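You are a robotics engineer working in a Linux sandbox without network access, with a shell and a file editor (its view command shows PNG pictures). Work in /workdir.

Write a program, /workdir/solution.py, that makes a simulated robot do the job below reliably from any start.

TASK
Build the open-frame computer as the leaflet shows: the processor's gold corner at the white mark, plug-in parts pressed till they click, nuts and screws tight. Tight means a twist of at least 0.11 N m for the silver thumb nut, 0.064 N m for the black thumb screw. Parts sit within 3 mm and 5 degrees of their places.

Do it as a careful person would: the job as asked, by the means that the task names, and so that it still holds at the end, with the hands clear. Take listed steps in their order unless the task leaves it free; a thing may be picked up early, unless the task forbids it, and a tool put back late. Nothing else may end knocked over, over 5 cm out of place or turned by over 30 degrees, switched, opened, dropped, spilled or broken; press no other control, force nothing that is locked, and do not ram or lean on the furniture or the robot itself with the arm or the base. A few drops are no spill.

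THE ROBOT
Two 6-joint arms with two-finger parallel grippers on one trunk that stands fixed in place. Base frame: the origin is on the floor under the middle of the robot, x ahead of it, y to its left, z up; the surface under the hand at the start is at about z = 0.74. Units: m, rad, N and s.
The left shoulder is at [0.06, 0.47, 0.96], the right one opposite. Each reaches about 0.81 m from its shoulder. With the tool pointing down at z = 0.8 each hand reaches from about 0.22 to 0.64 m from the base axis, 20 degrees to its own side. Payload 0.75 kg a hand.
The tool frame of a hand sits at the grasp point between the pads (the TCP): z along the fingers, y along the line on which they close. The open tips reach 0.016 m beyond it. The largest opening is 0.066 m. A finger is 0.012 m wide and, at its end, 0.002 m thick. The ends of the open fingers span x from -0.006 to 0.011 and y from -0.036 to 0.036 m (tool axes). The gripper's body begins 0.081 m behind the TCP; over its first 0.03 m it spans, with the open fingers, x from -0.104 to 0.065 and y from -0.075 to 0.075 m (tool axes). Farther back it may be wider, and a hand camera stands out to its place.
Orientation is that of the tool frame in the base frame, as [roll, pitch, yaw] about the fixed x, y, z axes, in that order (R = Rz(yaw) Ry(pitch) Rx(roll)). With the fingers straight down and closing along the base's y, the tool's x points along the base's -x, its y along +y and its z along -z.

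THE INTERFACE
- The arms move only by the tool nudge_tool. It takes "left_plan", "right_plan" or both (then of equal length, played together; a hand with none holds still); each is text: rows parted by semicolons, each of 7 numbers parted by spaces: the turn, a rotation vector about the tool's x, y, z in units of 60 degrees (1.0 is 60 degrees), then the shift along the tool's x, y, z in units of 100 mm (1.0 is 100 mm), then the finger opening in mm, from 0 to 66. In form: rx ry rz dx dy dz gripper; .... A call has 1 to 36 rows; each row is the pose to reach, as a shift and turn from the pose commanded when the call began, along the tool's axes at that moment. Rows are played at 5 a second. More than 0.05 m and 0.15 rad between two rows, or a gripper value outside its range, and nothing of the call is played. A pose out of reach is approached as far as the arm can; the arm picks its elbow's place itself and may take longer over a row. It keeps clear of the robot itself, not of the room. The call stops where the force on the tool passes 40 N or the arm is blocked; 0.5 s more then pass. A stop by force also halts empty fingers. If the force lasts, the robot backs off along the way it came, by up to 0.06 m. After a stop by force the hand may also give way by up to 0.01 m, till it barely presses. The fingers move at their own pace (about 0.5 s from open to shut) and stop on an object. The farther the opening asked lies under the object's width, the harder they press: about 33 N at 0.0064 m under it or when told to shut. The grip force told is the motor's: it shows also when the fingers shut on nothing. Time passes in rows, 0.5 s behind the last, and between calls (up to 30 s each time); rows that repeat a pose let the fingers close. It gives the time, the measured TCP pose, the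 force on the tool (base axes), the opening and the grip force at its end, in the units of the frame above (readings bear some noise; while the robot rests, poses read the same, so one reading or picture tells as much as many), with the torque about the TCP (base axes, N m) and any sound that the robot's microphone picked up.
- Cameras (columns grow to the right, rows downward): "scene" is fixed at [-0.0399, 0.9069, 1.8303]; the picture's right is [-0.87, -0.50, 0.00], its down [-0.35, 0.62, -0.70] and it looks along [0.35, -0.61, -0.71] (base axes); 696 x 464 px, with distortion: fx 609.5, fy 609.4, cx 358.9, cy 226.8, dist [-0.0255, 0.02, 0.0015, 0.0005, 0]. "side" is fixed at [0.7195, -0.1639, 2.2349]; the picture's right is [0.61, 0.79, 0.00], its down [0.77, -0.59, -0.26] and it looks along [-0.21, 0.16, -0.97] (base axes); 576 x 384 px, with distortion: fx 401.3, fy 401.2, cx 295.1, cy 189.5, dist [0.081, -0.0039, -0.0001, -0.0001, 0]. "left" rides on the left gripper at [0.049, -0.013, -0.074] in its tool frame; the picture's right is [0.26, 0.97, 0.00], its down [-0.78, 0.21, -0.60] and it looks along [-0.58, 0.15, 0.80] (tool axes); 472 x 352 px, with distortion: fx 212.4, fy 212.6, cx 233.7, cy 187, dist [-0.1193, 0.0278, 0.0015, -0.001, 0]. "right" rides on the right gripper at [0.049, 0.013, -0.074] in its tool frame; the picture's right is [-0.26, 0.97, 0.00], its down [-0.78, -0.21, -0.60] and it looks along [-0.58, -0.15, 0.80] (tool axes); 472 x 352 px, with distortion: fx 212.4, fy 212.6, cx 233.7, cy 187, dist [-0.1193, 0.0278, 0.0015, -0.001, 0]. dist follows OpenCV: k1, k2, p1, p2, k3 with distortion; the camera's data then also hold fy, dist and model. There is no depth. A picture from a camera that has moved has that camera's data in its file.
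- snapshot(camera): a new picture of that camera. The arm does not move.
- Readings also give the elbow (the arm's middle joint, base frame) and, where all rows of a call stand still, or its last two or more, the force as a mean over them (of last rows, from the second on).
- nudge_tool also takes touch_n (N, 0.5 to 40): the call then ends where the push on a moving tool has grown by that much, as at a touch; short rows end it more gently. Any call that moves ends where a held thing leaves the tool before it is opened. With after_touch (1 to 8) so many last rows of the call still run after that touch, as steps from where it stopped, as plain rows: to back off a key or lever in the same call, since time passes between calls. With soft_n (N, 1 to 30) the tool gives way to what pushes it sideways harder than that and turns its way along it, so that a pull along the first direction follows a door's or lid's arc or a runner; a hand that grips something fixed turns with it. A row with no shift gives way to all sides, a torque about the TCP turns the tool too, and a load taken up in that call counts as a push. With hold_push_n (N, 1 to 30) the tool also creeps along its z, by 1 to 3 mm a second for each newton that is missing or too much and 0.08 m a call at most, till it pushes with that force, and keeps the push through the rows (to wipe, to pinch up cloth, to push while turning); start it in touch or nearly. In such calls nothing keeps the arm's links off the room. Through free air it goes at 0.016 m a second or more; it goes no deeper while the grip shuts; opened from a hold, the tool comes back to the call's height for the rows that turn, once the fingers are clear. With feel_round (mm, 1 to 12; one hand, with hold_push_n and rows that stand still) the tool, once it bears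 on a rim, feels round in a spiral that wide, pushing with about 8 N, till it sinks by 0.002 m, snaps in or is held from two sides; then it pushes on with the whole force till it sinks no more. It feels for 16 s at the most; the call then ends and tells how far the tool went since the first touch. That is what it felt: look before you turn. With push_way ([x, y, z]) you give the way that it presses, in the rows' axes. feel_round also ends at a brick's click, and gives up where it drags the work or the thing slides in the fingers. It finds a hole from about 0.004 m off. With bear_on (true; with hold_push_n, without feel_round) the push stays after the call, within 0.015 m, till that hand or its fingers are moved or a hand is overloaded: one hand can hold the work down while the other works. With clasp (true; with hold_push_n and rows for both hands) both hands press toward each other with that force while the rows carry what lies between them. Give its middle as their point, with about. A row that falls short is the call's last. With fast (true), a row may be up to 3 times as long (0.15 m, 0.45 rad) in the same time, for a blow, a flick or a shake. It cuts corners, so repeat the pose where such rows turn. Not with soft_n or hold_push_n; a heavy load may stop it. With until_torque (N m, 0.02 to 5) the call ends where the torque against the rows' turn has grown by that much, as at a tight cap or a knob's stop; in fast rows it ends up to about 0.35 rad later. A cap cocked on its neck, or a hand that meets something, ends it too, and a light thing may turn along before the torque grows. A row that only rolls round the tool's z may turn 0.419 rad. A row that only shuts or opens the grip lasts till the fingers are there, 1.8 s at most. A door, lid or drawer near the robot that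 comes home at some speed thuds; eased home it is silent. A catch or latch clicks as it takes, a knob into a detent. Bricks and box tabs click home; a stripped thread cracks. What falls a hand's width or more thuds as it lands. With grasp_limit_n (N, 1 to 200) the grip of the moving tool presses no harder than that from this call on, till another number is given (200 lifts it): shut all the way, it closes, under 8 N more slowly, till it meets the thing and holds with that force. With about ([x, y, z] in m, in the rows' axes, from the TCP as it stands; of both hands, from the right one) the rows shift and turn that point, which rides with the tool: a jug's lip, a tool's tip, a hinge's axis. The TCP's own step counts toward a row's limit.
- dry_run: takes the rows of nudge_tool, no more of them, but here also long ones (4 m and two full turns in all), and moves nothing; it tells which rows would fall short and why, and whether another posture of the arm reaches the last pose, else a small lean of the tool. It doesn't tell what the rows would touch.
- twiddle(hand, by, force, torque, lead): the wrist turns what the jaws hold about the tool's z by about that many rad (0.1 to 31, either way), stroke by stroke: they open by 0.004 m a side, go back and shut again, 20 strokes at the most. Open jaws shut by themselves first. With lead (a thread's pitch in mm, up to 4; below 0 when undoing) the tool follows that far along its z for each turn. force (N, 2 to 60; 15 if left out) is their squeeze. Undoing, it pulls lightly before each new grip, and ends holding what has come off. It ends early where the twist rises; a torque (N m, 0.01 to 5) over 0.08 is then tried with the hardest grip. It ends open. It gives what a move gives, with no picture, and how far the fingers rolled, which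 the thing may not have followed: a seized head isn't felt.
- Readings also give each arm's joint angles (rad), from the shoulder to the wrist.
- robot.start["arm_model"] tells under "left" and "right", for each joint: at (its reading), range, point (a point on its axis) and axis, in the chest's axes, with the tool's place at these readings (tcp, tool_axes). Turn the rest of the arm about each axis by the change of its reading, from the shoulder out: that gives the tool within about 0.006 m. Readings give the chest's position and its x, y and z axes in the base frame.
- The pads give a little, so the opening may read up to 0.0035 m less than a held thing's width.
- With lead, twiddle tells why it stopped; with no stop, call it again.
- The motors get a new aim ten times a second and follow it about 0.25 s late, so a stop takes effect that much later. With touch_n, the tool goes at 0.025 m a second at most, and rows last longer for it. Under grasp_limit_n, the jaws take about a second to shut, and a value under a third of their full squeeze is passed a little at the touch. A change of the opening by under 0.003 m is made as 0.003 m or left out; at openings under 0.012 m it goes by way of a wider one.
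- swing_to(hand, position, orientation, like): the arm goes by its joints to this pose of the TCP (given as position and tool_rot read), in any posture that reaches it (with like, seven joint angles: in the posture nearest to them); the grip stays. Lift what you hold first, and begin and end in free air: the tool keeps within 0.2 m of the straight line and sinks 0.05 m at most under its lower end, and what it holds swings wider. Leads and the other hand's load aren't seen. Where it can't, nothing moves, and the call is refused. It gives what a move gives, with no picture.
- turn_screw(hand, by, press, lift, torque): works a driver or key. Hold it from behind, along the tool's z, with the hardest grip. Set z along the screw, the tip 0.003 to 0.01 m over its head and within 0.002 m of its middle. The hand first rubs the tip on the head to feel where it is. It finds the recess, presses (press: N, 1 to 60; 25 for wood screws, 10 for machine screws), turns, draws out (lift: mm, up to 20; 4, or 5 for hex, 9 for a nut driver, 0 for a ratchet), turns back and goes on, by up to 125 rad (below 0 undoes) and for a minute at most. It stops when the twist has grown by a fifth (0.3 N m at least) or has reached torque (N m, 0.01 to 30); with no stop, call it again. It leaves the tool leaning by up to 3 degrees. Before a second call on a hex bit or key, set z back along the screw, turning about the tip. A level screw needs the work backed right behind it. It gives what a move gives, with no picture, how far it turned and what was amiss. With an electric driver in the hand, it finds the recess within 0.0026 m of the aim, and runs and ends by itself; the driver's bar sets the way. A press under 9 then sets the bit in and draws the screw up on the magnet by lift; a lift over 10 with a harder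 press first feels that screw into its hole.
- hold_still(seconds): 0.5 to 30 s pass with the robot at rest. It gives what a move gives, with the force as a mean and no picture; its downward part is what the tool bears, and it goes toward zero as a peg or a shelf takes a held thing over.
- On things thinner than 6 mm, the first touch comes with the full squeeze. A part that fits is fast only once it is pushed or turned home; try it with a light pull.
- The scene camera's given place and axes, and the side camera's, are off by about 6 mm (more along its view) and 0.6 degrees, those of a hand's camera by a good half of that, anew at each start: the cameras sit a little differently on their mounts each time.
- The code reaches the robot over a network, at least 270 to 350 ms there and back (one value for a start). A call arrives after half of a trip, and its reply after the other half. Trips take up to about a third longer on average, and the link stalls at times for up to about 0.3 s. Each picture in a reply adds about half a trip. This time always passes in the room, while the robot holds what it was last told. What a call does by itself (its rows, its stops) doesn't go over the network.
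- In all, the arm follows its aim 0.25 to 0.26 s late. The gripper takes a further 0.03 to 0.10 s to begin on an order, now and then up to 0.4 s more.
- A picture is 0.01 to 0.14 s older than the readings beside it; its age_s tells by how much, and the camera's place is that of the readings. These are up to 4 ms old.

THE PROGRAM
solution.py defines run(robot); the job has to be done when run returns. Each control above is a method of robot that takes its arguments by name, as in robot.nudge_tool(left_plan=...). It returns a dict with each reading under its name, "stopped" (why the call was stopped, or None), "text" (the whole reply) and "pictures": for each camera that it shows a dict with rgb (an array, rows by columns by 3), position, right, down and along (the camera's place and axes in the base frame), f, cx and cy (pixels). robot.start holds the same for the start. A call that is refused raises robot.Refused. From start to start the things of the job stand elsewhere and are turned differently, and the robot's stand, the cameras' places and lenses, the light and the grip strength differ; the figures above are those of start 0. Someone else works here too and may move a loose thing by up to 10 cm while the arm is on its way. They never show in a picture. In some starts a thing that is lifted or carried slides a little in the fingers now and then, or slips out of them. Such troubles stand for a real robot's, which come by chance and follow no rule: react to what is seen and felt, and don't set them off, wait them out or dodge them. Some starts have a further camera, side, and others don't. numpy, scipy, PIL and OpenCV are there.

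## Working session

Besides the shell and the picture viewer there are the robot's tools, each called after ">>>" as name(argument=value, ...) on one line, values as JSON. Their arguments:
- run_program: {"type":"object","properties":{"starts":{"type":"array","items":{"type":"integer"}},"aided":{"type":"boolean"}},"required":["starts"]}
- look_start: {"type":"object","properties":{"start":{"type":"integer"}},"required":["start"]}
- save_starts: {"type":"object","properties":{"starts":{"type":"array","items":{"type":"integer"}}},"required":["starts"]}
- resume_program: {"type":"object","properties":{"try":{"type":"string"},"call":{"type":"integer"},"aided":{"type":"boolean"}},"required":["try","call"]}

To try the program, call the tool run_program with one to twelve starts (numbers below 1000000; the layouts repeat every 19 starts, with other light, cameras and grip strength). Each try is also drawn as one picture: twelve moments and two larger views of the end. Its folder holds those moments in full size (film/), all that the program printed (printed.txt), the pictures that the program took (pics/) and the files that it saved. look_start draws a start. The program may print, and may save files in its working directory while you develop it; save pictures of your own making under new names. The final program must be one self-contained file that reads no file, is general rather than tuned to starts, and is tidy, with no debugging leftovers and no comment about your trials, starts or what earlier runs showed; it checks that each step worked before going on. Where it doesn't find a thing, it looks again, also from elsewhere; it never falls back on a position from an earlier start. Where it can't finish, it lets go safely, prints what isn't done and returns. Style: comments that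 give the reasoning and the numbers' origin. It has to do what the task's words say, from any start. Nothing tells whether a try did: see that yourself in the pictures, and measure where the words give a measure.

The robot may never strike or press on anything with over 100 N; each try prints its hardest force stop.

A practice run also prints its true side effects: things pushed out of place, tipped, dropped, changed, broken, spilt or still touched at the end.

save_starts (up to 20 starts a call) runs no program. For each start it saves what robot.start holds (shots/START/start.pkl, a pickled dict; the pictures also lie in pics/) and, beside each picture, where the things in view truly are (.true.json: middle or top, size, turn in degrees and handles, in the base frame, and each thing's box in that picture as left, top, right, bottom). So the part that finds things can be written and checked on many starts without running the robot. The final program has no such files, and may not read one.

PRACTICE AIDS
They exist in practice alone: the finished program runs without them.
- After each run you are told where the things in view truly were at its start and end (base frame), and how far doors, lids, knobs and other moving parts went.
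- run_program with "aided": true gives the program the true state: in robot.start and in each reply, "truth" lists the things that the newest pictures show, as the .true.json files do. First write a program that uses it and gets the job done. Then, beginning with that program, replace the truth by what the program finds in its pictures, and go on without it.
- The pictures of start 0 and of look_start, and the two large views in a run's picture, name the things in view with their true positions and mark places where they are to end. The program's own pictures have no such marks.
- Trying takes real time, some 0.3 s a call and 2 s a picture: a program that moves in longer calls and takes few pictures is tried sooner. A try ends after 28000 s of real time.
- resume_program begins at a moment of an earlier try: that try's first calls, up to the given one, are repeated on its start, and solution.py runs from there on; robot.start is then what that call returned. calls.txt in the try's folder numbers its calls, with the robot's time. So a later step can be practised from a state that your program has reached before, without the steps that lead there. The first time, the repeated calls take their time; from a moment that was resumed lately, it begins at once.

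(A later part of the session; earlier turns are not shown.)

```bash
cd /workdir; cat src/c_parts.py
```

```text
# ----------------------------------------------------------------------------------------------
# The things. Sizes (mm) are measured from close pictures. Each is drawn as it stands in the
# finished computer: x away from the robot, the cards' rail toward -y, the origin at its foot.
# ----------------------------------------------------------------------------------------------

def slot(length, inner, outer, top):
    """A white slot along y."""
    return fence('white', inner, length - 2, outer - inner, (18.7, top)) + box('grey', inner, length - 2, (18.7, 20.7))


def crosswise(solids):
    return [(points[:, [1, 0, 2]], material) for points, material in solids]


def bracket(y):
    """A card's metal end plate, and the tab on it whose screw hole lies at y."""
    return placed(box('metal', (-1.8, 18.2), (-9.5, 12.5), (104.5, 106)) + box('metal', (-1.8, 18.2), (12.5, 13.5), (8.4, 106))
                  + rod('black', (8.1, 0), 2.8, (104.4, 106.1), sides=12), (0, y, 0))


def fan_housing(sides=24):
    """A square with a round hole, cut into convex pieces."""
    a = np.arange(sides + 1) * 2 * np.pi / sides
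    way = np.c_[np.cos(a), np.sin(a)]
    inner, outer = way * 43.1 + (0, 46), way / np.abs(way).max(1, keepdims=True) * 46 + (0, 46)
    return sum((prism('white', [*inner[k:k + 2], *outer[k:k + 2]], (-12.5, 12.5), axis=0) for k in range(sides)), [])


def cradle(thickness):
    """Two posts that hold a card upright."""
    return box('mat', (-7.2, -4.5), 6, (6, 43)) + box('mat', (thickness + 1, thickness + 4), 6, (6, 43))


# The frame's origin lies on the table under the middle of the processor's socket.
FRAME = Shape(
    box('metal', (-78.9, 183), (-139.8, 184.4), (0, 8.8)) + box('board', (-69.2, 173), (-101.4, 141.5), (10.4, 18.7))
    + box('grey', 23.5, 23.5, (18.7, 21.2)) + box('gold', 17.8, 17.8, (21.2, 21.4))
    + mirrored(box('white', (20.7, 23.6), (11.7, 23.6), (21.2, 24)) + box('white', (11.7, 20.7), (20.7, 23.6), (21.2, 24)), 0, 1)
    + mirrored(rod('metal', (0, 44), 5.4, (18.7, 23.6)) + rod('metal', (0, 44), 1.9, (23, 36.7), sides=12), 1)
    + prism('white', [(-39, 39), (-21.1, 39), (-39, 21.1)], (18.7, 18.9))
    + placed(rod('white', (-43.9, 30), 2.8, (18.7, 23.8), sides=12) + box('grey', (-62.7, -52.7), (25, 35.1), (18.7, 23.8)),
             *[(0, -13 * k, 0) for k in range(7)])
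    + placed(box('blue', 11.1, 39.6, (18.7, 21.3))
             + mirrored(box('black', 14.4, (41.2, 43.3), (18.7, 24.7))
                        + mirrored(box('black', (11.5, 14.4), (30, 41.2), (18.7, 24.7)), 0), 1), (53, 0, 0))
    + placed(slot(48, 2.8, 4.3, 25.8), (90, -8, 0)) + placed(slot(16.1, 2.8, 4.3, 25.8), (153, -39.8, 0))
    + placed(crosswise(slot(69.3, 2, 4.5, 24.7)) + mirrored(box('white', (67.2, 69.8), 1.2, (18.7, 33.9)), 0),
             (5, 92.2, 0), (5, 118.2, 0))
    + box('metal', (114.6, 155.1), (85.2, 125.2), (18.7, 23.3)) + box('metal', (-62, 44.9), (-102.7, -81.6), (18.7, 45.6))
    + placed(fence('black', 36.3, 4.7, 3.6, (9, 29.4)), (115, 166.1, 0))
    + box('metal', (67, 183), (-128.5, -106.7), (111.3, 123))
    + placed(box('metal', 5.7, 6.5, (9, 111.3)), (74, -117.6, 0), (176.8, -117.6, 0))
    + placed(rod('black', (0, -116.6), 2, (123, 123.1), sides=12), (98, 0, 0), (160.5, 0, 0))
    + placed(rod('white', (0, 0), 3.4, (18.7, 19.2), sides=12), *itertools.product((-62.8, 69.8, 166.7), (-69.8, 135.1), [0])))

LEFT_TRAY = Shape(
    box('mat', 150, 115, (0, 6)) + placed(box('mat', 12, 12, (6, 14)), (-115, 55, 0))
    + placed(fence('mat', 13.8, 47.6, 2.2, (6, 17.2)), (10, 50, 0)) + placed(fence('mat', 17.8, 18.5, 2, (6, 13)), (114.5, 50, 0))
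    + placed(fence('mat', 36.5, 4.8, 2, (6, 26.4)), (100, -75, 0))
    + placed(mirrored(box('mat', 14.5, (41.5, 43.5), (6, 9)) + mirrored(box('mat', (12.5, 14.5), (31, 41.5), (6, 9)), 0), 1), (-55, 55, 0))
    + placed(fence('mat', 68.8, 1.8, 1.8, (6, 15.2)), (-50, -40, 0), (-50, -88, 0)))

RIGHT_TRAY = Shape(
    box('mat', 150, 115, (0, 6)) + placed(box('mat', 11.8, 34.8, (6, 17)), (-115.8, -55, 0))
    + placed(rod('mat', (0, 0), 1.6, (6, 13.5), sides=8), (-120, 85, 0), (-120, 35, 0))
    + placed(box('mat', 16, 30, (6, 14)), (-50, 45, 0))
    + placed(cradle(12.6), (20.1, -59.8, 0), (20.1, 25.5, 0)) + placed(cradle(33.9), (90.6, -56.9, 0), (90.6, 82.8, 0)))

PROCESSOR = Shape(
    box('board', 20, 20, (0, 2.5)) + prism('metal', [(16.7, 16.7), (16.7, -16.7), (-16.7, -16.7), (-16.7, 10), (-10, 16.7)], (2, 5))
    + prism('gold', [(-19.6, 19.6), (-19.6, 9.6), (-9.6, 19.6)], (1, 2.6)))

SOCKET_FRAME = Shape(mirrored(box('red', (18.5, 27), 55, (0, 6)), 0)
                     + mirrored(box('red', 18.5, (18.5, 55), (0, 6)) + rod('black', (0, 44), 2.6, (5, 6.1), sides=12), 1))

NUT = Shape(rod('metal', (0, 0), 8.7, (3.2, 14)) + rod('metal', (0, 0), 5.8, (0, 3.2), end_radius=8.7)
            + rod('black', (0, 0), 2.1, (-0.1, 14.1), sides=12))

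SHIELD = Shape(box('gold', 11, 40, (0, 5.5)) + placed(box('gold', 1, 40, (5.5, 13)), *[(5 * k, 0, 0) for k in range(-2, 3)]))

MEMORY = Shape(box('board', 66.6, 0.8, (0, 35.3)) + box('navy', 62.1, 3.5, (9.4, 39.3)) + box('white', 51, 3.4, (39.3, 39.5)))

COOLER = Shape(
    box('fins', 22, 46, (34, 119)) + box('grey', 22, 46, (119, 120.5)) + box('copper', 17, 17, (0, 12))
    + placed(mirrored(rod('copper', (0, 26), 3, (120.5, 122), sides=12) + rod('copper', (0, 26), 2.8, (22.6, 34), sides=8)
                      + prism('copper', [(14, 12), (15.2, 10.5), (28.8, 22.6), (23.2, 24.6)], (-2.8, 2.8), axis=0), 1),
             (-11, 0, 0), (0, 0, 0), (11, 0, 0))
    + mirrored(box('black', (-51, -12), (46.5, 49.5), (28, 63)) + box('black', (-51, -22), (36, 46.5), (28, 31))
               + box('black', (-51, -49), (39, 46.5), (31, 63)), 1))

FAN = Shape(fan_housing() + rod('white', (0, 46), 16.9, (-11.3, 12.5), axis=0) + rod('sky', (0, 46), 42, (-6.2, 2.5), axis=0))

SOUND_CARD = Shape(bracket(-76.8) + box('teal', (-2.8, -0.8), (-57.4, 47.9), (16.7, 79)) + box('gold', 0.85, 12.5, (0, 8.6))
                   + box('black', 0.8, (-63.3, 49.6), (8.6, 80.5)) + box('teal', (0.8, 12.4), (-60.6, 49.6), (13, 80.5)))

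GRAPHICS_CARD = Shape(
    bracket(-108.6) + box('orange', (-3, -0.8), (-89.4, 74.6), (16.8, 104.8)) + box('black', 0.8, (-95.1, 75.5), (8.6, 106))
    + box('orange', (0.8, 33.6), (-92.2, 75.5), (12.8, 105.5)) + box('gold', 0.85, 45, (0, 8.6))
    + rod('black', (0, 59.3), 39.9, (30, 33.7), axis=0, sides=24) + rod('orange', (0, 59.3), 15.3, (30, 33.9), axis=0))

SCREW = Shape(rod('black', (0, 0), 7, (13, 23)) + rod('black', (0, 0), 4, (10, 13), sides=12)
              + rod('metal', (0, 0), 2, (0, 10), sides=12))

DISK = Shape(box('purple', 35, 3.5, (0, 100)) + box('white', 27.6, 3.6, (37.2, 88.5)))

# Two bystanders that are tall enough to be in the way: an A3 sheet that leans back by 30 degrees, and a cloth.
LEAFLET = Shape(prism('white', [(0, 0), (148, 257), (152, 255), (150, 0)], (-212, 212), axis=1))
CLOTH = Shape(rod('teal', (0, 0), 105, (0, 45)) + rod('teal', (0, 0), 105, (45, 90), end_radius=60))

# In the base frame: the table, and the plate that the arms stand on with their two pedestals.
TABLE_TOP = Shape(box('wood', (200, 1050), 800, (700, 740)))
STAND = Shape(box('hand', (-50, 188), 640, (740, 832))
              + mirrored(rod('hand', (60, 470), 110, (832, 850)) + rod('hand', (60, 470), 65, (850, 990)), 1))

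# The hand in its tool frame; the finger is drawn shut, on the +y side.
FINGER = ([(np.array([(-1.1, 0, 16), (9.3, 0, 16), (-1.1, 0.2, 16), (9.3, 0.2, 16), (-22.9, 6, -45), (26.5, 6, -45),
                      (20.6, 28.7, -45), (-19, 28.7, -45)]), 'hand')]
          + rod('hand', (16.7, -51.4), 11.5, (6.1, 24.7), axis=1) + box('hand', (-23, 22), (6.5, 25), (-72, -45)))
PAD = box('hand', (-6, 10), (0, 3), (8, 16))
BODY = Shape(box('hand', (-20, 25), 77, (-98, -72)) + box('hand', (25, 68), 30, (-100, -70))
             + box('hand', (-32, 17), 22, (-130, -82)) + box('hand', (-110, -32), 27, (-138, -95))
             + rod('hand', (0, 0), 33, (-230, -130), sides=8))


@functools.lru_cache(maxsize=8)
def fingers(opening_mm):
    return Shape(mirrored(placed(FINGER, (0, opening_mm / 2, 0)), 1))


class Part:
    """A kind of thing. rests are its own directions that may point up when it lies loose."""

    def __init__(self, shape, mass=0.0, rests=(Z,), centre=None, pinches=(), round=False, twofold=False):
        self.shape, self.mass, self.rests, self.pinches, self.round, self.twofold = shape, mass, rests, pinches, round, twofold
        self.loose = mass > 0
        self.centre = shape.centre if centre is None else np.array(centre) * MM

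    def cloud(self):
        return self.shape.cloud(max(3 * MM, self.shape.radius / 11))


SIDES = (Z, -Z, X, -X, Y, -Y)
PARTS = {
    'frame': Part(FRAME), 'left tray': Part(LEFT_TRAY), 'right tray': Part(RIGHT_TRAY),
    'leaflet': Part(LEAFLET), 'cloth': Part(CLOTH, round=True),
    'processor': Part(PROCESSOR, 0.03), 'socket frame': Part(SOCKET_FRAME, 0.03, twofold=True),
    'nut': Part(NUT, 0.02, (Z, X, -Z), round=True), 'heat shield': Part(SHIELD, 0.03, twofold=True),
    'memory': Part(MEMORY, 0.04, twofold=True),
    'cooler': Part(COOLER, 0.3, (unit([0.89, 0, -0.45]), Z, Y, -Y, -X, -Z, unit([0.64, 0, 0.77])), (0, 0, 65)),
    'fan': Part(FAN, 0.08, (Z, X, -X)), 'sound card': Part(SOUND_CARD, 0.1, (Z, X, -X)),
    'graphics card': Part(GRAPHICS_CARD, 0.3, (X, -X, Z, -Y, unit([1, 0, 1]), unit([-1, 0, 1])), (15, -10, 58)),
    'screw': Part(SCREW, 0.01, (X, Z, -Z), round=True), 'disk': Part(DISK, 0.06, (Z, Y, -Y))}
```

```bash
cd /workdir; cat src/d_vision.py src/e_filter.py
```

```text
# ----------------------------------------------------------------------------------------------
# Pictures, and fitting a shape's edges to them.
# ----------------------------------------------------------------------------------------------

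def opponent(rgb):
    """Log brightness and two log colour ratios: a change of light only shifts the first."""
    r, g, b = np.moveaxis(np.log(np.asarray(rgb, np.float32) + 12), -1, 0)
    return np.stack([(r + g + b) / 3, 1.2 * (r - g), 0.6 * (r + g) - 1.2 * b], -1)


def camera_pose(picture):
    axes = np.c_[picture['right'], picture['down'], picture['along']]
    return pose(Rotation.from_matrix(axes).as_matrix(), picture['position'])


class View:
    """A picture without its lens distortion. T is the camera's pose, scene the (shape, pose) pairs in it."""

    def __init__(self, picture):
        height, width = picture['rgb'].shape[:2]
        self.f = picture['f']
        # Barrel distortion squeezes the rim, so the straightened picture needs a border.
        border = 48 if picture['dist'][0] < -0.05 else 0
        self.size = np.array([width, height]) + 2 * border
        self.middle = np.array([picture['cx'], picture['cy']]) + border
        raw = np.array([[self.f, 0, picture['cx']], [0, picture['fy'], picture['cy']], [0, 0, 1]])
        flat = np.array([[self.f, 0, self.middle[0]], [0, self.f, self.middle[1]], [0, 0, 1]])
        u, v = cv2.initUndistortRectifyMap(raw, np.array(picture['dist'], float), None, flat,
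                                           tuple(map(int, self.size)), cv2.CV_32FC1)
        self.rgb = cv2.remap(picture['rgb'], u, v, cv2.INTER_CUBIC, borderMode=cv2.BORDER_REPLICATE)
        self.valid = (u > 2) & (v > 2) & (u < width - 3) & (v < height - 3)
        self.image = opponent(self.rgb)
        self.T, self.scene = camera_pose(picture), {}

    def project(self, points):
        """Pixels and depths of points given in the base frame."""
        p = (points - self.T[:3, 3]) @ self.T[:3, :3]
        return p[..., :2] / np.maximum(p[..., 2:], 1e-3) * self.f + self.middle, p[..., 2]

    def rays(self, pixels):
        """Directions in the base frame, one unit of depth long."""
        flat = (pixels - self.middle) / self.f
        return np.concatenate([flat, np.ones_like(flat[..., :1])], -1) @ self.T[:3, :3].T

    def lookup(self, plane, pixels):
        u, v = (np.clip(np.rint(pixels[..., a]), 0, self.size[a] - 1).astype(int) for a in (0, 1))
        return plane[v, u]

    def inside(self, pixels):
        return self.lookup(self.valid, pixels) & (pixels >= 0).all(-1) & (pixels < self.size).all(-1)

    def cast(self, pixels, scene):
        """What the scene shows at these pixels: depth, index of the thing (-1: none), material, normal."""
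        rays = self.rays(pixels.reshape(-1, 2))
        lengths = np.linalg.norm(rays, axis=1)
        depth, thing = np.full(len(rays), np.inf), np.full(len(rays), -1)
        material, normal = np.zeros(len(rays), int), np.zeros((len(rays), 3))
        for n, (shape, T) in enumerate(scene.values()):
            to_centre = apply(T, shape.centre) - self.T[:3, 3]
            gap = to_centre @ to_centre - shape.radius ** 2
            near = np.nonzero(rays @ to_centre >= (lengths * np.sqrt(gap) if gap > 0 else -np.inf))[0]
            for part in np.array_split(near, 1 + len(near) // 20000) if len(near) else ():
                i, t, solid, face = shape.cast(apply(inv(T), self.T[:3, 3]), rays[part] @ T[:3, :3])
                front = t < depth[part[i]]
                i = part[i[front]]
                depth[i], thing[i], material[i] = t[front], n, shape.material[solid[front]]
                normal[i] = face[front] @ T[:3, :3].T
        size = pixels.shape[:-1]
        return depth.reshape(size), thing.reshape(size), material.reshape(size), normal.reshape(*size, 3)


def shaded(material, normal):
    """Expected colours: the light comes from above, so upright faces are about a third darker."""
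    return COLOUR[material] - (0.35 * (1 - np.maximum(normal[..., 2:], -0.5)) * X).astype(np.float32)


class Edges:
    """The visible edge points of one thing, each with how well the picture fits at offsets across it."""
    HALF, RANGE = 6, 16  # samples on each side: of the expected profile, of the search

    def __init__(self, view, name, T, step, most=700):
        shape = view.scene[name][0]
        scene = {**view.scene, name: (shape, T)}
        self.step = step
        facing = np.einsum('nkd,nd->nk', shape.edge_faces, apply(inv(T), view.T[:3, 3]) - shape.edge_point) > 0
        sharp = (shape.edge_faces[:, 0] * shape.edge_faces[:, 1]).sum(1) < 0.85
        k = np.nonzero(np.where(sharp, facing.any(1), facing[:, 0] != facing[:, 1]))[0]
        points = apply(T, shape.edge_point[k])
        pixels, depth = view.project(points)
        along = view.project(points + shape.edge_step[k] @ T[:3, :3].T)[0] - pixels
        length = np.linalg.norm(along, axis=1) * (view.inside(pixels) & (depth > 0.02))
        pitch = max(3, 2 * step, length.sum() / (2.5 * most))
        keep = np.nonzero(shape.edge_rank[k] < length / pitch)[0]
        seen = view.cast(pixels[keep], scene)[0] > depth[keep] - 0.7 * MM
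        keep = keep[seen]
        along = along[keep] / length[keep, None]
        across = along[:, ::-1] * [1, -1]

        offsets = (np.arange(2 * self.HALF) - self.HALF + 0.5) * step
        far, thing, material, normal = view.cast(pixels[keep, None] + offsets[:, None] * across[:, None], scene)
        own = thing == list(scene).index(name)
        a, b = self.HALF - 1, self.HALF
        same = material[:, a] == material[:, b]
        real = (own[:, a] | own[:, b]) & ~(same & ((normal[:, a] * normal[:, b]).sum(1) > 0.9))
        # Where a hand passes in front, its rough outline could be taken for the thing's.
        real &= ~(~own & (material == MATERIAL['hand']) & (far < depth[keep, None] + 3 * MM)).any(1)
        keep, along, across = keep[real], along[real], across[real]
        self.index, self.pixels, self.across = k[keep], pixels[keep], across
        self.count = len(keep)
        if self.count == 0:
            return
        # An edge counts by the contrast that it should have; a faint one may show either way round.
        expected = shaded(material[real], normal[real])
        contrast = np.linalg.norm(expected[:, b] - expected[:, a], axis=1)
        self.unsure = (same | SHINY[material[:, a]] | SHINY[material[:, b]])[real]
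        self.unsure |= np.abs(expected[:, b, 0] - expected[:, a, 0]) < 0.3
        self.weight = np.clip(contrast / 0.7, 0.2, 1) * np.where(same[real], 0.5, 1)
        self.match(view, along, expected)

        # Pixels across the edge for each metre that the point moves, then for each change of the pose.
        flat = (self.pixels - view.middle) / view.f
        self.pull = np.c_[across, -(across * flat).sum(1)] @ view.T[:3, :3].T * (view.f / depth[keep, None])
        self.J = np.c_[self.pull, np.cross(points[keep] - T[:3, 3], self.pull)]

    def match(self, view, along, expected):
        """Correlates the expected change of colour across each edge with the picture's, at every offset."""
        step, reach = self.step, self.HALF + self.RANGE
        offsets = (np.arange(2 * reach) - reach + 0.5) * step
        line = self.pixels[:, None] + offsets[:, None] * self.across[:, None]
        image = cv2.GaussianBlur(view.image, (0, 0), max(0.5, 0.8 * step))
        profile = sum(cv2.remap(image, (line + along[:, None] * s * max(1, step)).astype(np.float32), None,
                                cv2.INTER_LINEAR, borderMode=cv2.BORDER_REPLICATE) for s in (-1, 0, 1)) / 3
        slope = np.lib.stride_tricks.sliding_window_view(np.diff(profile, axis=1), 2 * self.HALF - 1, axis=1)
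        taps = np.arange(2 * self.HALF - 1) - self.HALF + 1
        window, blur = np.exp(-taps ** 2 / 32), max(1, 0.95 / step)
        # The cameras blur hue about twice as much as brightness.
        wanted = np.stack([gaussian_filter1d(np.diff(expected[..., c], axis=1), max(blur, width / step), axis=1, mode='constant')
                           for c, width in enumerate((0, 1.5, 1.5))], -1)
        bump = np.exp(-taps ** 2 / (2 * blur ** 2))
        # A contrast of about 0.12 in log units is where an edge begins to stand out of the grain.
        energy = np.sqrt(np.einsum('nsct,t->ns', slope ** 2, window) + 0.12 ** 2 / (3.5 * blur))

        def matched(channels):
            pattern = wanted[..., channels]
            return (np.einsum('nsct,ntc->ns', slope[:, :, channels], pattern * window[:, None])
                    / np.sqrt(np.einsum('ntc,t->n', pattern ** 2, window) + 0.03 ** 2)[:, None])
        # Where it is unsure which side is brighter, any step of brightness will do if the hue does not speak against it.
        hue = matched(slice(1, 3))
        loose = (slope[:, :, 0] @ (bump * window)) ** 2 / (bump ** 2 @ window) + hue * np.abs(hue)
        fit = np.maximum(matched(slice(0, 3)), np.sqrt(np.maximum(loose, 0)) * self.unsure[:, None])
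        self.fit = np.clip(fit / energy, 0, 1) ** 3

        # The nearest peak of the fit for each offset, to a fraction of a sample.
        f, grid = self.fit, np.arange(2 * self.RANGE + 1)
        left, mid, right = f[:, :-2], f[:, 1:-1], f[:, 2:]
        top = (mid >= left) & (mid > right) & (mid > 0.1)
        self.peak_at = (grid[1:-1] - self.RANGE + 0.5 * (right - left) / (2 * mid - left - right + 1e-6)) * step
        self.peak = mid * top

    def score(self, changes):
        """The summed fit after each of many changes of the pose."""
        k = np.rint(changes @ self.J.T / self.step).astype(int) + self.RANGE
        inside = (k >= 0) & (k <= 2 * self.RANGE)
        return np.where(inside, self.fit[np.arange(self.count), np.clip(k, 0, 2 * self.RANGE)], 0.1) @ self.weight

    def targets(self, offsets, width):
        """For points at these offsets: the offset of the edge that each belongs to, and how sure that is."""
        vote = self.peak * np.exp(-0.5 * np.minimum(((self.peak_at - offsets[:, None]) / width) ** 2, 60))
        best = (np.arange(self.count), vote.argmax(1))
        return self.peak_at[best], vote[best] * self.weight


class Fit:
    """The pose of one thing in one view, from a guess T with covariance cov."""
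    # Neighbouring edge points err alike, so each counts as if it were good to only this many pixels.
    PIXEL = 1.6

    def __init__(self, view, name, T, cov):
        self.T, self.info, self.quality, self.count = T, np.zeros((6, 6)), 0.0, 0
        prior = np.linalg.inv(cov)
        edges = Edges(view, name, T, 1.0, 300)
        if edges.count < 8:
            return
        doubt = np.sqrt(np.einsum('ni,ij,nj->n', edges.J, cov, edges.J).mean())
        steps = [s for s, least in ((3.0, 14), (2.0, 6), (1.0, 1.5)) if doubt > least] + [0.7, 0.5]
        for step in steps:
            edges = Edges(view, name, self.T, step, 400 if step >= 1 else 700)
            if edges.count < 8:
                self.T, self.info = T, np.zeros((6, 6))
                return
            so_far = change(T, self.T)
            starts = self.scatter(edges, prior, so_far) if step >= 1 else [np.zeros(6)]
            results = [self.polish(edges, prior, so_far, d) for d in starts]
            _, d, self.info, sure = max(results, key=lambda r: r[0])
            self.T = changed(self.T, d)
        self.edges, self.sure = edges, sure
        self.count, self.quality = edges.count, sure.sum() / edges.weight.sum()

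    @staticmethod
    def scatter(edges, prior, so_far):
        """Random changes within the prior and the edges' search range; the best are starts for polishing."""
        cov = np.linalg.inv(prior + edges.J.T @ edges.J / edges.count / (0.3 * edges.RANGE * edges.step) ** 2)
        root = np.linalg.cholesky(cov)
        best = np.zeros((1, 6))
        for size in (1.2, 0.5, 0.25):
            tries = np.vstack([best, best[RANDOM.integers(len(best), size=700)]
                               + RANDOM.normal(size=(700, 6)) @ root.T * size])
            merit = edges.score(tries) - np.einsum('ni,ij,nj->n', tries + so_far, prior, tries + so_far)
            best = tries[np.argsort(-merit)[:12]]
        return [np.zeros(6), *best[:9:3]]

    def polish(self, edges, prior, so_far, d):
        for width in np.array([2.5, 2, 1.6, 1.4, 1.2, 1.2]) * max(edges.step, 0.7):
            target, sure = edges.targets(edges.J @ d, width)
            weighted = edges.J.T * sure / (self.PIXEL * max(edges.step, 1)) ** 2
            info = weighted @ edges.J
            d = np.linalg.solve(info + prior, weighted @ target - prior @ so_far)
        return sure.sum() - (d + so_far) @ prior @ (d + so_far), d, info, sure


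# ----------------------------------------------------------------------------------------------
# Finding a thing whose pose is not known: by how well its colours explain the pictures.
# ----------------------------------------------------------------------------------------------

class Evidence:
    """For each pixel: how much better (log odds) a material explains it than the known scene does."""
    CELL = 3  # the known scene is drawn this much coarser than the picture

    def __init__(self, view):
        self.view, self.T, self.gains = view, view.T, {}
        self.image = cv2.GaussianBlur(view.image, (0, 0), 0.6)
        # The picture's own spread of colours stands for whatever else may be in it.
        bins = np.clip((self.image - [2.4, -2.4, -2.4]) / [0.2, 0.12, 0.12], 0, 39).astype(int) @ [1600, 40, 1]
        counts = np.bincount(bins[view.valid], minlength=64000).reshape(40, 40, 40) / view.valid.sum()
        for axis in range(3):
            counts = gaussian_filter1d(counts, 1.5, axis)
        self.anything = np.log(counts.ravel() / (0.2 * 0.12 ** 2) + 0.01).astype(np.float32)[bins]

        cells = np.stack(np.meshgrid(*(np.arange(self.CELL // 2, n, self.CELL) for n in view.size)), -1).astype(float)
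        depth, thing, material, _ = view.cast(cells, view.scene)
        self.depth = self.enlarged(cv2.erode(np.minimum(depth, 9).astype(np.float32), np.ones((2, 2))))
        self.depth[~view.valid] = 0
        self.known = self.anything - 2.5 * self.enlarged((thing >= 0).astype(np.float32))
        for m in np.unique(material[thing >= 0]):
            near = self.enlarged(cv2.dilate((material == m).astype(np.uint8), np.ones((3, 3)))) > 0
            self.known[near] = np.maximum(self.known[near], self.likeness(m, self.image[near]))

    def enlarged(self, cells):
        return cv2.resize(cells, tuple(map(int, self.view.size)), interpolation=cv2.INTER_NEAREST)

    @staticmethod
    def likeness(material, colours):
        """Log density of colours on a material. Shade makes it darker, and the darker, the greyer it reads."""
        mean, (bright, hue) = COLOUR[material], SCATTER[material]
        light = colours[..., 0] - mean[0]
        vivid = np.maximum(1 - 12 * np.exp(-colours[..., :1]), 0.2) / (1 - 12 * np.exp(-mean[0]))
        off = (light / np.where(light < 0, 2 * bright, bright)) ** 2
        off += (((colours[..., 1:] - mean[1:] * vivid) / [hue, 1.4 * hue]) ** 2).sum(-1)
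        return -3.5 * np.log1p(off / 5) - np.log(33 * bright * hue ** 2)

    def gain(self, material):
        if material not in self.gains:
            # Metal may mirror what lies round it, so it is never ruled out for looking like its background.
            gain = np.maximum(self.likeness(material, self.image), self.anything - 3.5) - self.known
            self.gains[material] = np.clip(gain, -0.7 if SHINY[material] else -3, 3).astype(np.float32)
        return self.gains[material]

    def at(self, points, materials):
        """The gains at points (..., n, 3) of these materials, the points' depths, and which of them are in sight."""
        p = ((points - self.T[:3, 3]) @ self.T[:3, :3]).astype(np.float32)
        depth = np.maximum(p[..., 2], 0.02)
        u, v = (np.clip(p[..., a] / depth * self.view.f + self.view.middle[a] + 0.5, 0, self.view.size[a] - 1).astype(int)
                for a in (0, 1))
        gains = np.empty_like(depth)
        for m in np.unique(materials):
            gains[..., materials == m] = self.gain(m)[v[..., materials == m], u[..., materials == m]]
        return gains, depth, depth < self.depth[v, u] + 0.012

    def score(self, shape, poses):
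        """For each pose: the summed gain over the pixels that the shape covers, and their number."""
        points, normals, materials, area, ways, visible = shape.samples
        eye = apply(inv(poses), self.T[:3, 3])
        gains, depth, seen = self.at(apply(poses, points), materials)
        facing = np.maximum(eye @ normals.T - (points * normals).sum(1), 0)
        pixels = facing * area * self.view.f ** 2 / depth ** 3 * seen * visible[((eye - shape.centre) @ ways.T).argmax(1)]
        return (gains * pixels).sum(1), pixels.sum(1)


def resting(shape, R, xy, lift):
    """Poses with these turns, the shape's middle over xy and its lowest point this high above the table."""
    middle = R @ shape.centre
    return pose(R, np.c_[xy - middle[:, :2], TABLE + lift - (R[:, 2] @ shape.outline.T).min(1)])


def distinct(shape, poses, count, round):
    """The first few poses that differ clearly from those before them."""
    marks = apply(poses, shape.centre + shape.radius * (np.array([Z, -Z]) if round else np.vstack([np.eye(3), -np.eye(3)])))
    kept = []
    for k, mark in enumerate(marks):
        if len(kept) < count and (np.linalg.norm(marks[kept] - mark, axis=2).max(1) > 0.45 * shape.radius).all():
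            kept.append(k)
    return kept


def search(part, evidence, region, count=6, yaws=np.arange(0, 360, 15)):
    """The likeliest poses of a part whose middle lies in region ((x, y) to (x, y)), with their scores."""
    shape = part.shape
    low, high = np.array(region)

    def merit(poses):
        # Near views count by the area seen, not by their many pixels.
        return sum(e.score(shape, poses)[0] * (np.linalg.norm(poses[:, :3, 3] - e.T[:3, 3], axis=1).mean() / e.view.f) ** 2
                   for e in evidence) / (np.pi * shape.radius ** 2)

    # Seeds: where the part's colours gather, seen at about the height of its middle.
    step = max(2 * MM, shape.radius / 12)
    grid = np.stack(np.meshgrid(*(np.arange(a, b, step) for a, b in zip(low, high))), -1)
    points = np.insert(grid, 2, TABLE + 4 * MM + (shape.high.max(0) - shape.low.min(0)).min() / 2, axis=2)[..., None, :]
    materials = np.unique(shape.samples[2])
    heat = 0
    for e in evidence:
        gains, _, seen = e.at(np.repeat(points, len(materials), 2), materials)
        heat = heat + gains.max(2) * seen[..., 0]
    heat = cv2.GaussianBlur(heat, (0, 0), 0.3 * shape.radius / step)
    peaks = heat >= cv2.dilate(heat, np.ones((5, 5)))
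    seeds = grid[peaks][np.argsort(-heat[peaks])[:count]]

    turns = np.array([rz(yaw) @ aligning(up, Z) for up in part.rests
                      for yaw in (yaws[:1] if part.round and abs(up[2]) > 0.99 else yaws)])
    n = max(1, 1500 // (len(turns) * len(seeds))) * len(turns) * len(seeds)
    R = turns[np.arange(n) % len(turns)]
    xy = seeds[np.arange(n) // len(turns) % len(seeds)] + RANDOM.normal(size=(n, 2)) * 0.2 * shape.radius
    lift = RANDOM.uniform(0, 6 * MM, n) * part.loose
    scores = merit(resting(shape, R, xy, lift))
    # Each of the best climbs by ever smaller random steps, while the field narrows.
    for size, climbers in ((1, 5), (0.8, 4), (0.6, 3), (0.45, 2), (0.3, 2), (0.2, 1), (0.15, 1), (0.1, 1)):
        order = np.argsort(-scores)[:400]
        order = order[distinct(shape, resting(shape, R[order], xy[order], lift[order]), climbers * count, part.round)]
        k = np.repeat(order, 120 // (climbers + 2))
        noise = RANDOM.normal(size=(len(k), 6)) * size * (np.diff(k, prepend=-1) == 0)[:, None]
        R = turn(noise[:, :3] * [0.12 * part.loose, 0.12 * part.loose, 0.15]) @ R[k]
        xy = np.clip(xy[k] + noise[:, 3:5] * 0.15 * shape.radius, low, high)
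        lift = np.clip(lift[k] + noise[:, 5] * 0.1 * shape.radius * part.loose, 0, max(8 * MM, 0.3 * shape.radius))
        scores = merit(resting(shape, R, xy, lift))
    order = np.argsort(-scores)
    poses = resting(shape, R[order], xy[order], lift[order])
    return [(scores[order[k]], poses[k]) for k in distinct(shape, poses, count, part.round)]


# ----------------------------------------------------------------------------------------------
# One Kalman filter holds all that is uncertain: the arms' errors, the cameras' mounts and the
# things' poses. Errors that a part and its place share then cancel when the two are compared.
# ----------------------------------------------------------------------------------------------

REST = spread(0.8, 0.25)  # the part of a hand's error that its joints' steady offsets leave over
FIT = spread(0.15, 0.15)  # what the shapes' own errors add to every fit


class Estimate:
    """A pose or six plain numbers, with its rows in the filter."""

    def __init__(self, value, first, size):
        self.value, self.rows = value, slice(first, first + 6)
        self.J = np.eye(size)[self.rows]


class Filter:
    SIZE = 6 * 26

    def __init__(self):
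        self.estimates, self.P = [], np.zeros((self.SIZE, self.SIZE))

    def new(self, value, cov):
        estimate = Estimate(value, 6 * len(self.estimates), self.SIZE)
        self.estimates.append(estimate)
        self.loosen(estimate, cov)
        return estimate

    def loosen(self, estimate, cov):
        self.P[estimate.rows, estimate.rows] += cov

    def redefine(self, estimate, value, J, cov):
        """Gives an estimate a new value, whose error is J times the old errors plus fresh noise."""
        rows = J @ self.P
        own = rows @ J.T + cov
        self.P[estimate.rows], self.P[:, estimate.rows] = rows, rows.T
        self.P[estimate.rows, estimate.rows] = own
        estimate.value = value

    def doubt(self, J):
        return J @ self.P @ J.T

    def update(self, J, cov, d, info):
        """Something that depends on the errors by J, and had covariance cov, was corrected by d with this information."""
        gain = self.P @ J.T @ np.linalg.inv(cov)
        self.P -= gain @ (cov - np.linalg.inv(np.linalg.inv(cov) + info)) @ gain.T
        self.P = (self.P + self.P.T) / 2
        step = gain @ d
        for e in self.estimates:
            e.value = e.value + step[e.rows] if e.value.ndim == 1 else changed(e.value, step[e.rows])
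```

```bash
cd /workdir; cat src/f_arm.py src/g_bench.py
```

```text
# ----------------------------------------------------------------------------------------------
# An arm: its kinematics, where its hand truly is, and how to make its soft joints go somewhere.
# ----------------------------------------------------------------------------------------------

class Arm:
    # From robot.start['arm_model']: the upper arm is 0.3 m long with a 0.0595 m crank, the forearm
    # 0.3 m, and the TCP lies 0.2 m beyond the wrist. The joints are waist, shoulder, elbow, forearm
    # roll, wrist bend and wrist roll.
    UPPER, CRANK, FORE, HAND = np.hypot(0.0595, 0.3), np.arctan2(0.0595, 0.3), 0.3, 0.2
    # Their ranges, less a margin; the elbow and the wrist are also kept from going straight.
    LOW = np.array([-1.9, -1.7, 0.5, -2.95, 0.25, -2.95])
    HIGH = np.array([1.9, 1.15, 2.9, 2.95, 2.1, 2.95])
    # Measured on the joints (rad): how far each gives for 1 N m, and the half width of its friction.
    # The signs let the joints' shares of a wobble largely cancel at the hand.
    GIVE = np.array([9, 7, 9, 25, 22, 55]) * 1e-3
    FRICTION = np.array([8, 18, -18, -10, 10, -10]) * 1e-3

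    def __init__(self, robot, side, belief):
        self.robot, self.side, self.belief = robot, side, belief
        self.sign = 1 if side == 'left' else -1
        self.shoulder = np.array([0.06, 0.47 * self.sign, 0.96])
        self.held, self.reply = None, robot.start
        self.q = self.ik(self.reading())
        self.width = self.opening = robot.start[side + '_width']
        # The readings are off mainly by a steady angle at each joint; the rest changes with the posture.
        self.offsets = belief.new(np.zeros(6), np.diag((np.array([1.2, 1.2, 1.2, 2.5, 1.8, 2.5]) * DEG) ** 2))
        self.rest = belief.new(np.zeros(6), REST)
        self.mount = belief.new(inv(self.reading()) @ camera_pose(robot.start['pictures'][side]), spread(3, 0.4))
        self.bias = np.zeros(6)
        self.command = self.fk(self.q - self.sag(self.q))

    def links(self, q):
        """For joint angles: the turns of the waist, the forearm, the rolled forearm and the tool; the elbow, the wrist."""
        q = np.moveaxis(q, -1, 0)
        waist = spin(2, q[0])
        fore = waist @ spin(1, q[1] + q[2])
        rolled = fore @ spin(2, q[3])
        elbow = self.shoulder + (waist @ spin(1, q[1] + self.CRANK))[..., 2] * self.UPPER
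        return waist, fore, rolled, rolled @ spin(1, q[4]) @ spin(2, q[5]), elbow, elbow + fore[..., 2] * self.FORE

    def fk(self, q):
        *_, tool, _, wrist = self.links(q)
        return pose(tool, wrist + tool[..., 2] * self.HAND)

    def ik(self, T):
        """The elbow-up posture; a pose out of reach gets a straight elbow, which is outside LOW."""
        w = T[..., :3, 3] - T[..., :3, 2] * self.HAND - self.shoulder
        bend = np.arccos(np.clip(((w ** 2).sum(-1) - self.UPPER ** 2 - self.FORE ** 2) / (2 * self.UPPER * self.FORE), -1, 1))
        heading = np.arctan2(w[..., 1], w[..., 0])
        lean = (np.arctan2(np.hypot(w[..., 0], w[..., 1]), w[..., 2])
                - np.arctan2(self.FORE * np.sin(bend), self.UPPER + self.FORE * np.cos(bend)))
        M = (spin(2, heading) @ spin(1, lean + bend)).swapaxes(-1, -2) @ T[..., :3, :3]
        return np.stack([heading, lean - self.CRANK, bend + self.CRANK, np.arctan2(M[..., 1, 2], M[..., 0, 2]),
                         np.arccos(np.clip(M[..., 2, 2], -1, 1)), np.arctan2(M[..., 2, 1], -M[..., 2, 0])], -1)

    def jacobian(self, q):
        waist, fore, rolled, tool, elbow, wrist = self.links(q)
        axes = np.array([Z, waist[:, 1], waist[:, 1], fore[:, 2], rolled[:, 1], tool[:, 2]])
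        levers = wrist + tool[:, 2] * self.HAND - [self.shoulder, self.shoulder, elbow, wrist, wrist, wrist]
        return np.vstack([np.cross(axes, levers).T, axes.T])

    def leeway(self, q):
        return np.minimum(q - self.LOW, self.HIGH - q).min(-1)

    def reading(self):
        return pose(Rotation.from_euler('xyz', self.reply[self.side + '_tool_rot']).as_matrix(),
                    self.reply[self.side + '_position'])

    def hand_at(self, q):
        """Where the hand truly is when the joints read q."""
        return changed(self.fk(q + self.offsets.value), self.rest.value)

    def joints_for(self, hand):
        return self.ik(changed(hand, -self.rest.value)) - self.offsets.value

    @property
    def hand(self):
        return self.hand_at(self.q)

    @property
    def J(self):
        """How the hand's true pose depends on the filter's errors."""
        return self.jacobian(self.q) @ self.offsets.J + self.rest.J

    def carried(self, estimate):
        """The same for something that rides with the hand."""
        R = self.hand[:3, :3]
        return lever(R @ estimate.value[:3, 3]) @ self.J + both(R) @ estimate.J

    def take(self, reply):
        """Takes in new readings. The unsteady part of the error is a new one after some 0.15 m or 0.6 rad."""
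        before, self.reply = self.fk(self.q), reply
        self.q, self.width = self.ik(self.reading()), reply[self.side + '_width']
        step = change(before, self.reading())
        kept = np.exp(-norm(step[:3]) / 0.15 - norm(step[3:]) / 0.6)
        self.belief.redefine(self.rest, self.rest.value * kept, self.rest.J * kept, REST * (1 - kept ** 2))
        if self.held:
            self.belief.loosen(self.held.estimate, spread(0.5, 0.7) * (1 - kept))

    def sag(self, q):
        """How far the joints rest beyond their command, under the weight of the arm and of what it holds."""
        waist, *_, tool, elbow, wrist = self.links(q)
        hand = wrist + tool[:, 2] * 0.09
        # Masses (kg) and the give under them are fitted to the rest positions across the workspace.
        reach = [np.cross(centre - joint, -Z) @ waist[:, 1] * 9.81 * mass for mass, centre, joint in (
            (0.8, (self.shoulder + elbow) / 2, self.shoulder), (0.7, (elbow + wrist) / 2, self.shoulder),
            (0.7, hand, self.shoulder), (0.7, (elbow + wrist) / 2, elbow), (0.7, hand, elbow))]
        sag = self.bias + [0, 3e-3 * sum(reach[:3]), 3.4e-3 * sum(reach[3:]), 0, 0, 0]
        if self.held:
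            weight = -Z * 9.81 * self.held.part.mass
            arm = tool @ apply(self.held.estimate.value, self.held.part.centre)
            sag = sag + self.GIVE * (self.jacobian(q).T @ np.r_[weight, np.cross(arm, weight)])
        return sag

    def wobbling(self, rows, size, fade=6):
        """The rows with a wobble that fades out after them. It shakes each joint to the middle of its friction."""
        sizes = np.r_[np.ones(len(rows)), 1 - np.arange(1, fade + 1) / fade] * size
        return [*rows, *[rows[-1]] * fade] + self.FRICTION * (sizes * (-1) ** np.arange(len(sizes)))[:, None]

    def play(self, joints, opening=None, **options):
        """Sends commanded joint angles as rows, 36 to a call."""
        self.opening = self.opening if opening is None else opening
        poses = self.fk(np.array(joints))
        for first in range(0, len(poses), 36):
            steps = inv(self.command) @ poses[first:first + 36]
            rows = np.c_[turn_of(steps[:, :3, :3]) / (60 * DEG), steps[:, :3, 3] / 0.1, [self.opening / MM] * len(steps)]
            plan = '; '.join(' '.join(f'{number:.6f}' for number in row) for row in rows)
            self.take(self.robot.nudge_tool(**{self.side + '_plan': plan}, **options))
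            self.command = self.command @ steps[-1]
            if self.reply['stopped']:
                self.command = self.reading()
                return False
        return True


# ----------------------------------------------------------------------------------------------
# The bench: what lies where, as the hands' cameras have seen it.
# ----------------------------------------------------------------------------------------------

class Thing:
    def __init__(self, name, belief):
        self.name, self.kind = name, name.rstrip(' 12')
        self.estimate = belief.new(np.eye(4), 0)  # in the base frame; in the tool frame while an arm holds it
        self.found, self.arm = False, None

    @property
    def part(self):
        return PARTS[self.kind]

    @property
    def T(self):
        return self.arm.hand @ self.estimate.value if self.arm else self.estimate.value

    @property
    def J(self):
        return self.arm.carried(self.estimate) if self.arm else self.estimate.J


class Bench:
    def __init__(self, robot):
        self.robot, self.belief = robot, Filter()
        self.arms = [Arm(robot, side, self.belief) for side in ('left', 'right')]
        names = [kind + number for kind in PARTS for number in ((' 1', ' 2') if kind in ('nut', 'memory', 'screw') else ('',))]
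        self.things = {name: Thing(name, self.belief) for name in names}

    def scene(self, arm):
        """Every known shape with its pose, but the body of this arm's own hand."""
        scene = {'table': (TABLE_TOP, np.eye(4)), 'stand': (STAND, np.eye(4))}
        scene.update({name: (thing.part.shape, thing.T) for name, thing in self.things.items() if thing.found})
        for each in self.arms:
            scene[each.side + ' fingers'] = (fingers(round(each.width / MM * 2) / 2), each.hand)
            if each is not arm:
                scene['other hand'] = (BODY, each.hand)
        return scene

    def view(self, arm, picture=None):
        view = View(picture or self.robot.snapshot(camera=arm.side)['pictures'][arm.side])
        view.arm = arm
        return self.refresh(view)

    def refresh(self, view):
        view.T, view.scene = view.arm.hand @ view.arm.mount.value, self.scene(view.arm)
        return view

    def fit(self, view, name, T, J, extra=0):
        """Fits a shape whose pose has the errors J; returns the fit and the means to take it into the filter."""
        J = J - lever(T[:3, 3] - view.T[:3, 3]) @ view.arm.carried(view.arm.mount)
        cov = self.belief.doubt(J) + FIT + extra
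        fit = Fit(view, name, T, cov)

        def accept():
            self.belief.update(J, cov, change(T, fit.T), fit.info)
            self.refresh(view)
        return fit, accept

    def put(self, thing, T, cov, J=None):
        """Says where a loose thing is."""
        thing.found = True
        self.belief.redefine(thing.estimate, T, thing.estimate.J * 0 if J is None else J, cov)

    def put_on(self, thing, base, local, cov):
        T = base.T @ local
        self.put(thing, T, cov, lever(T[:3, 3] - base.T[:3, 3]) @ base.J)
```

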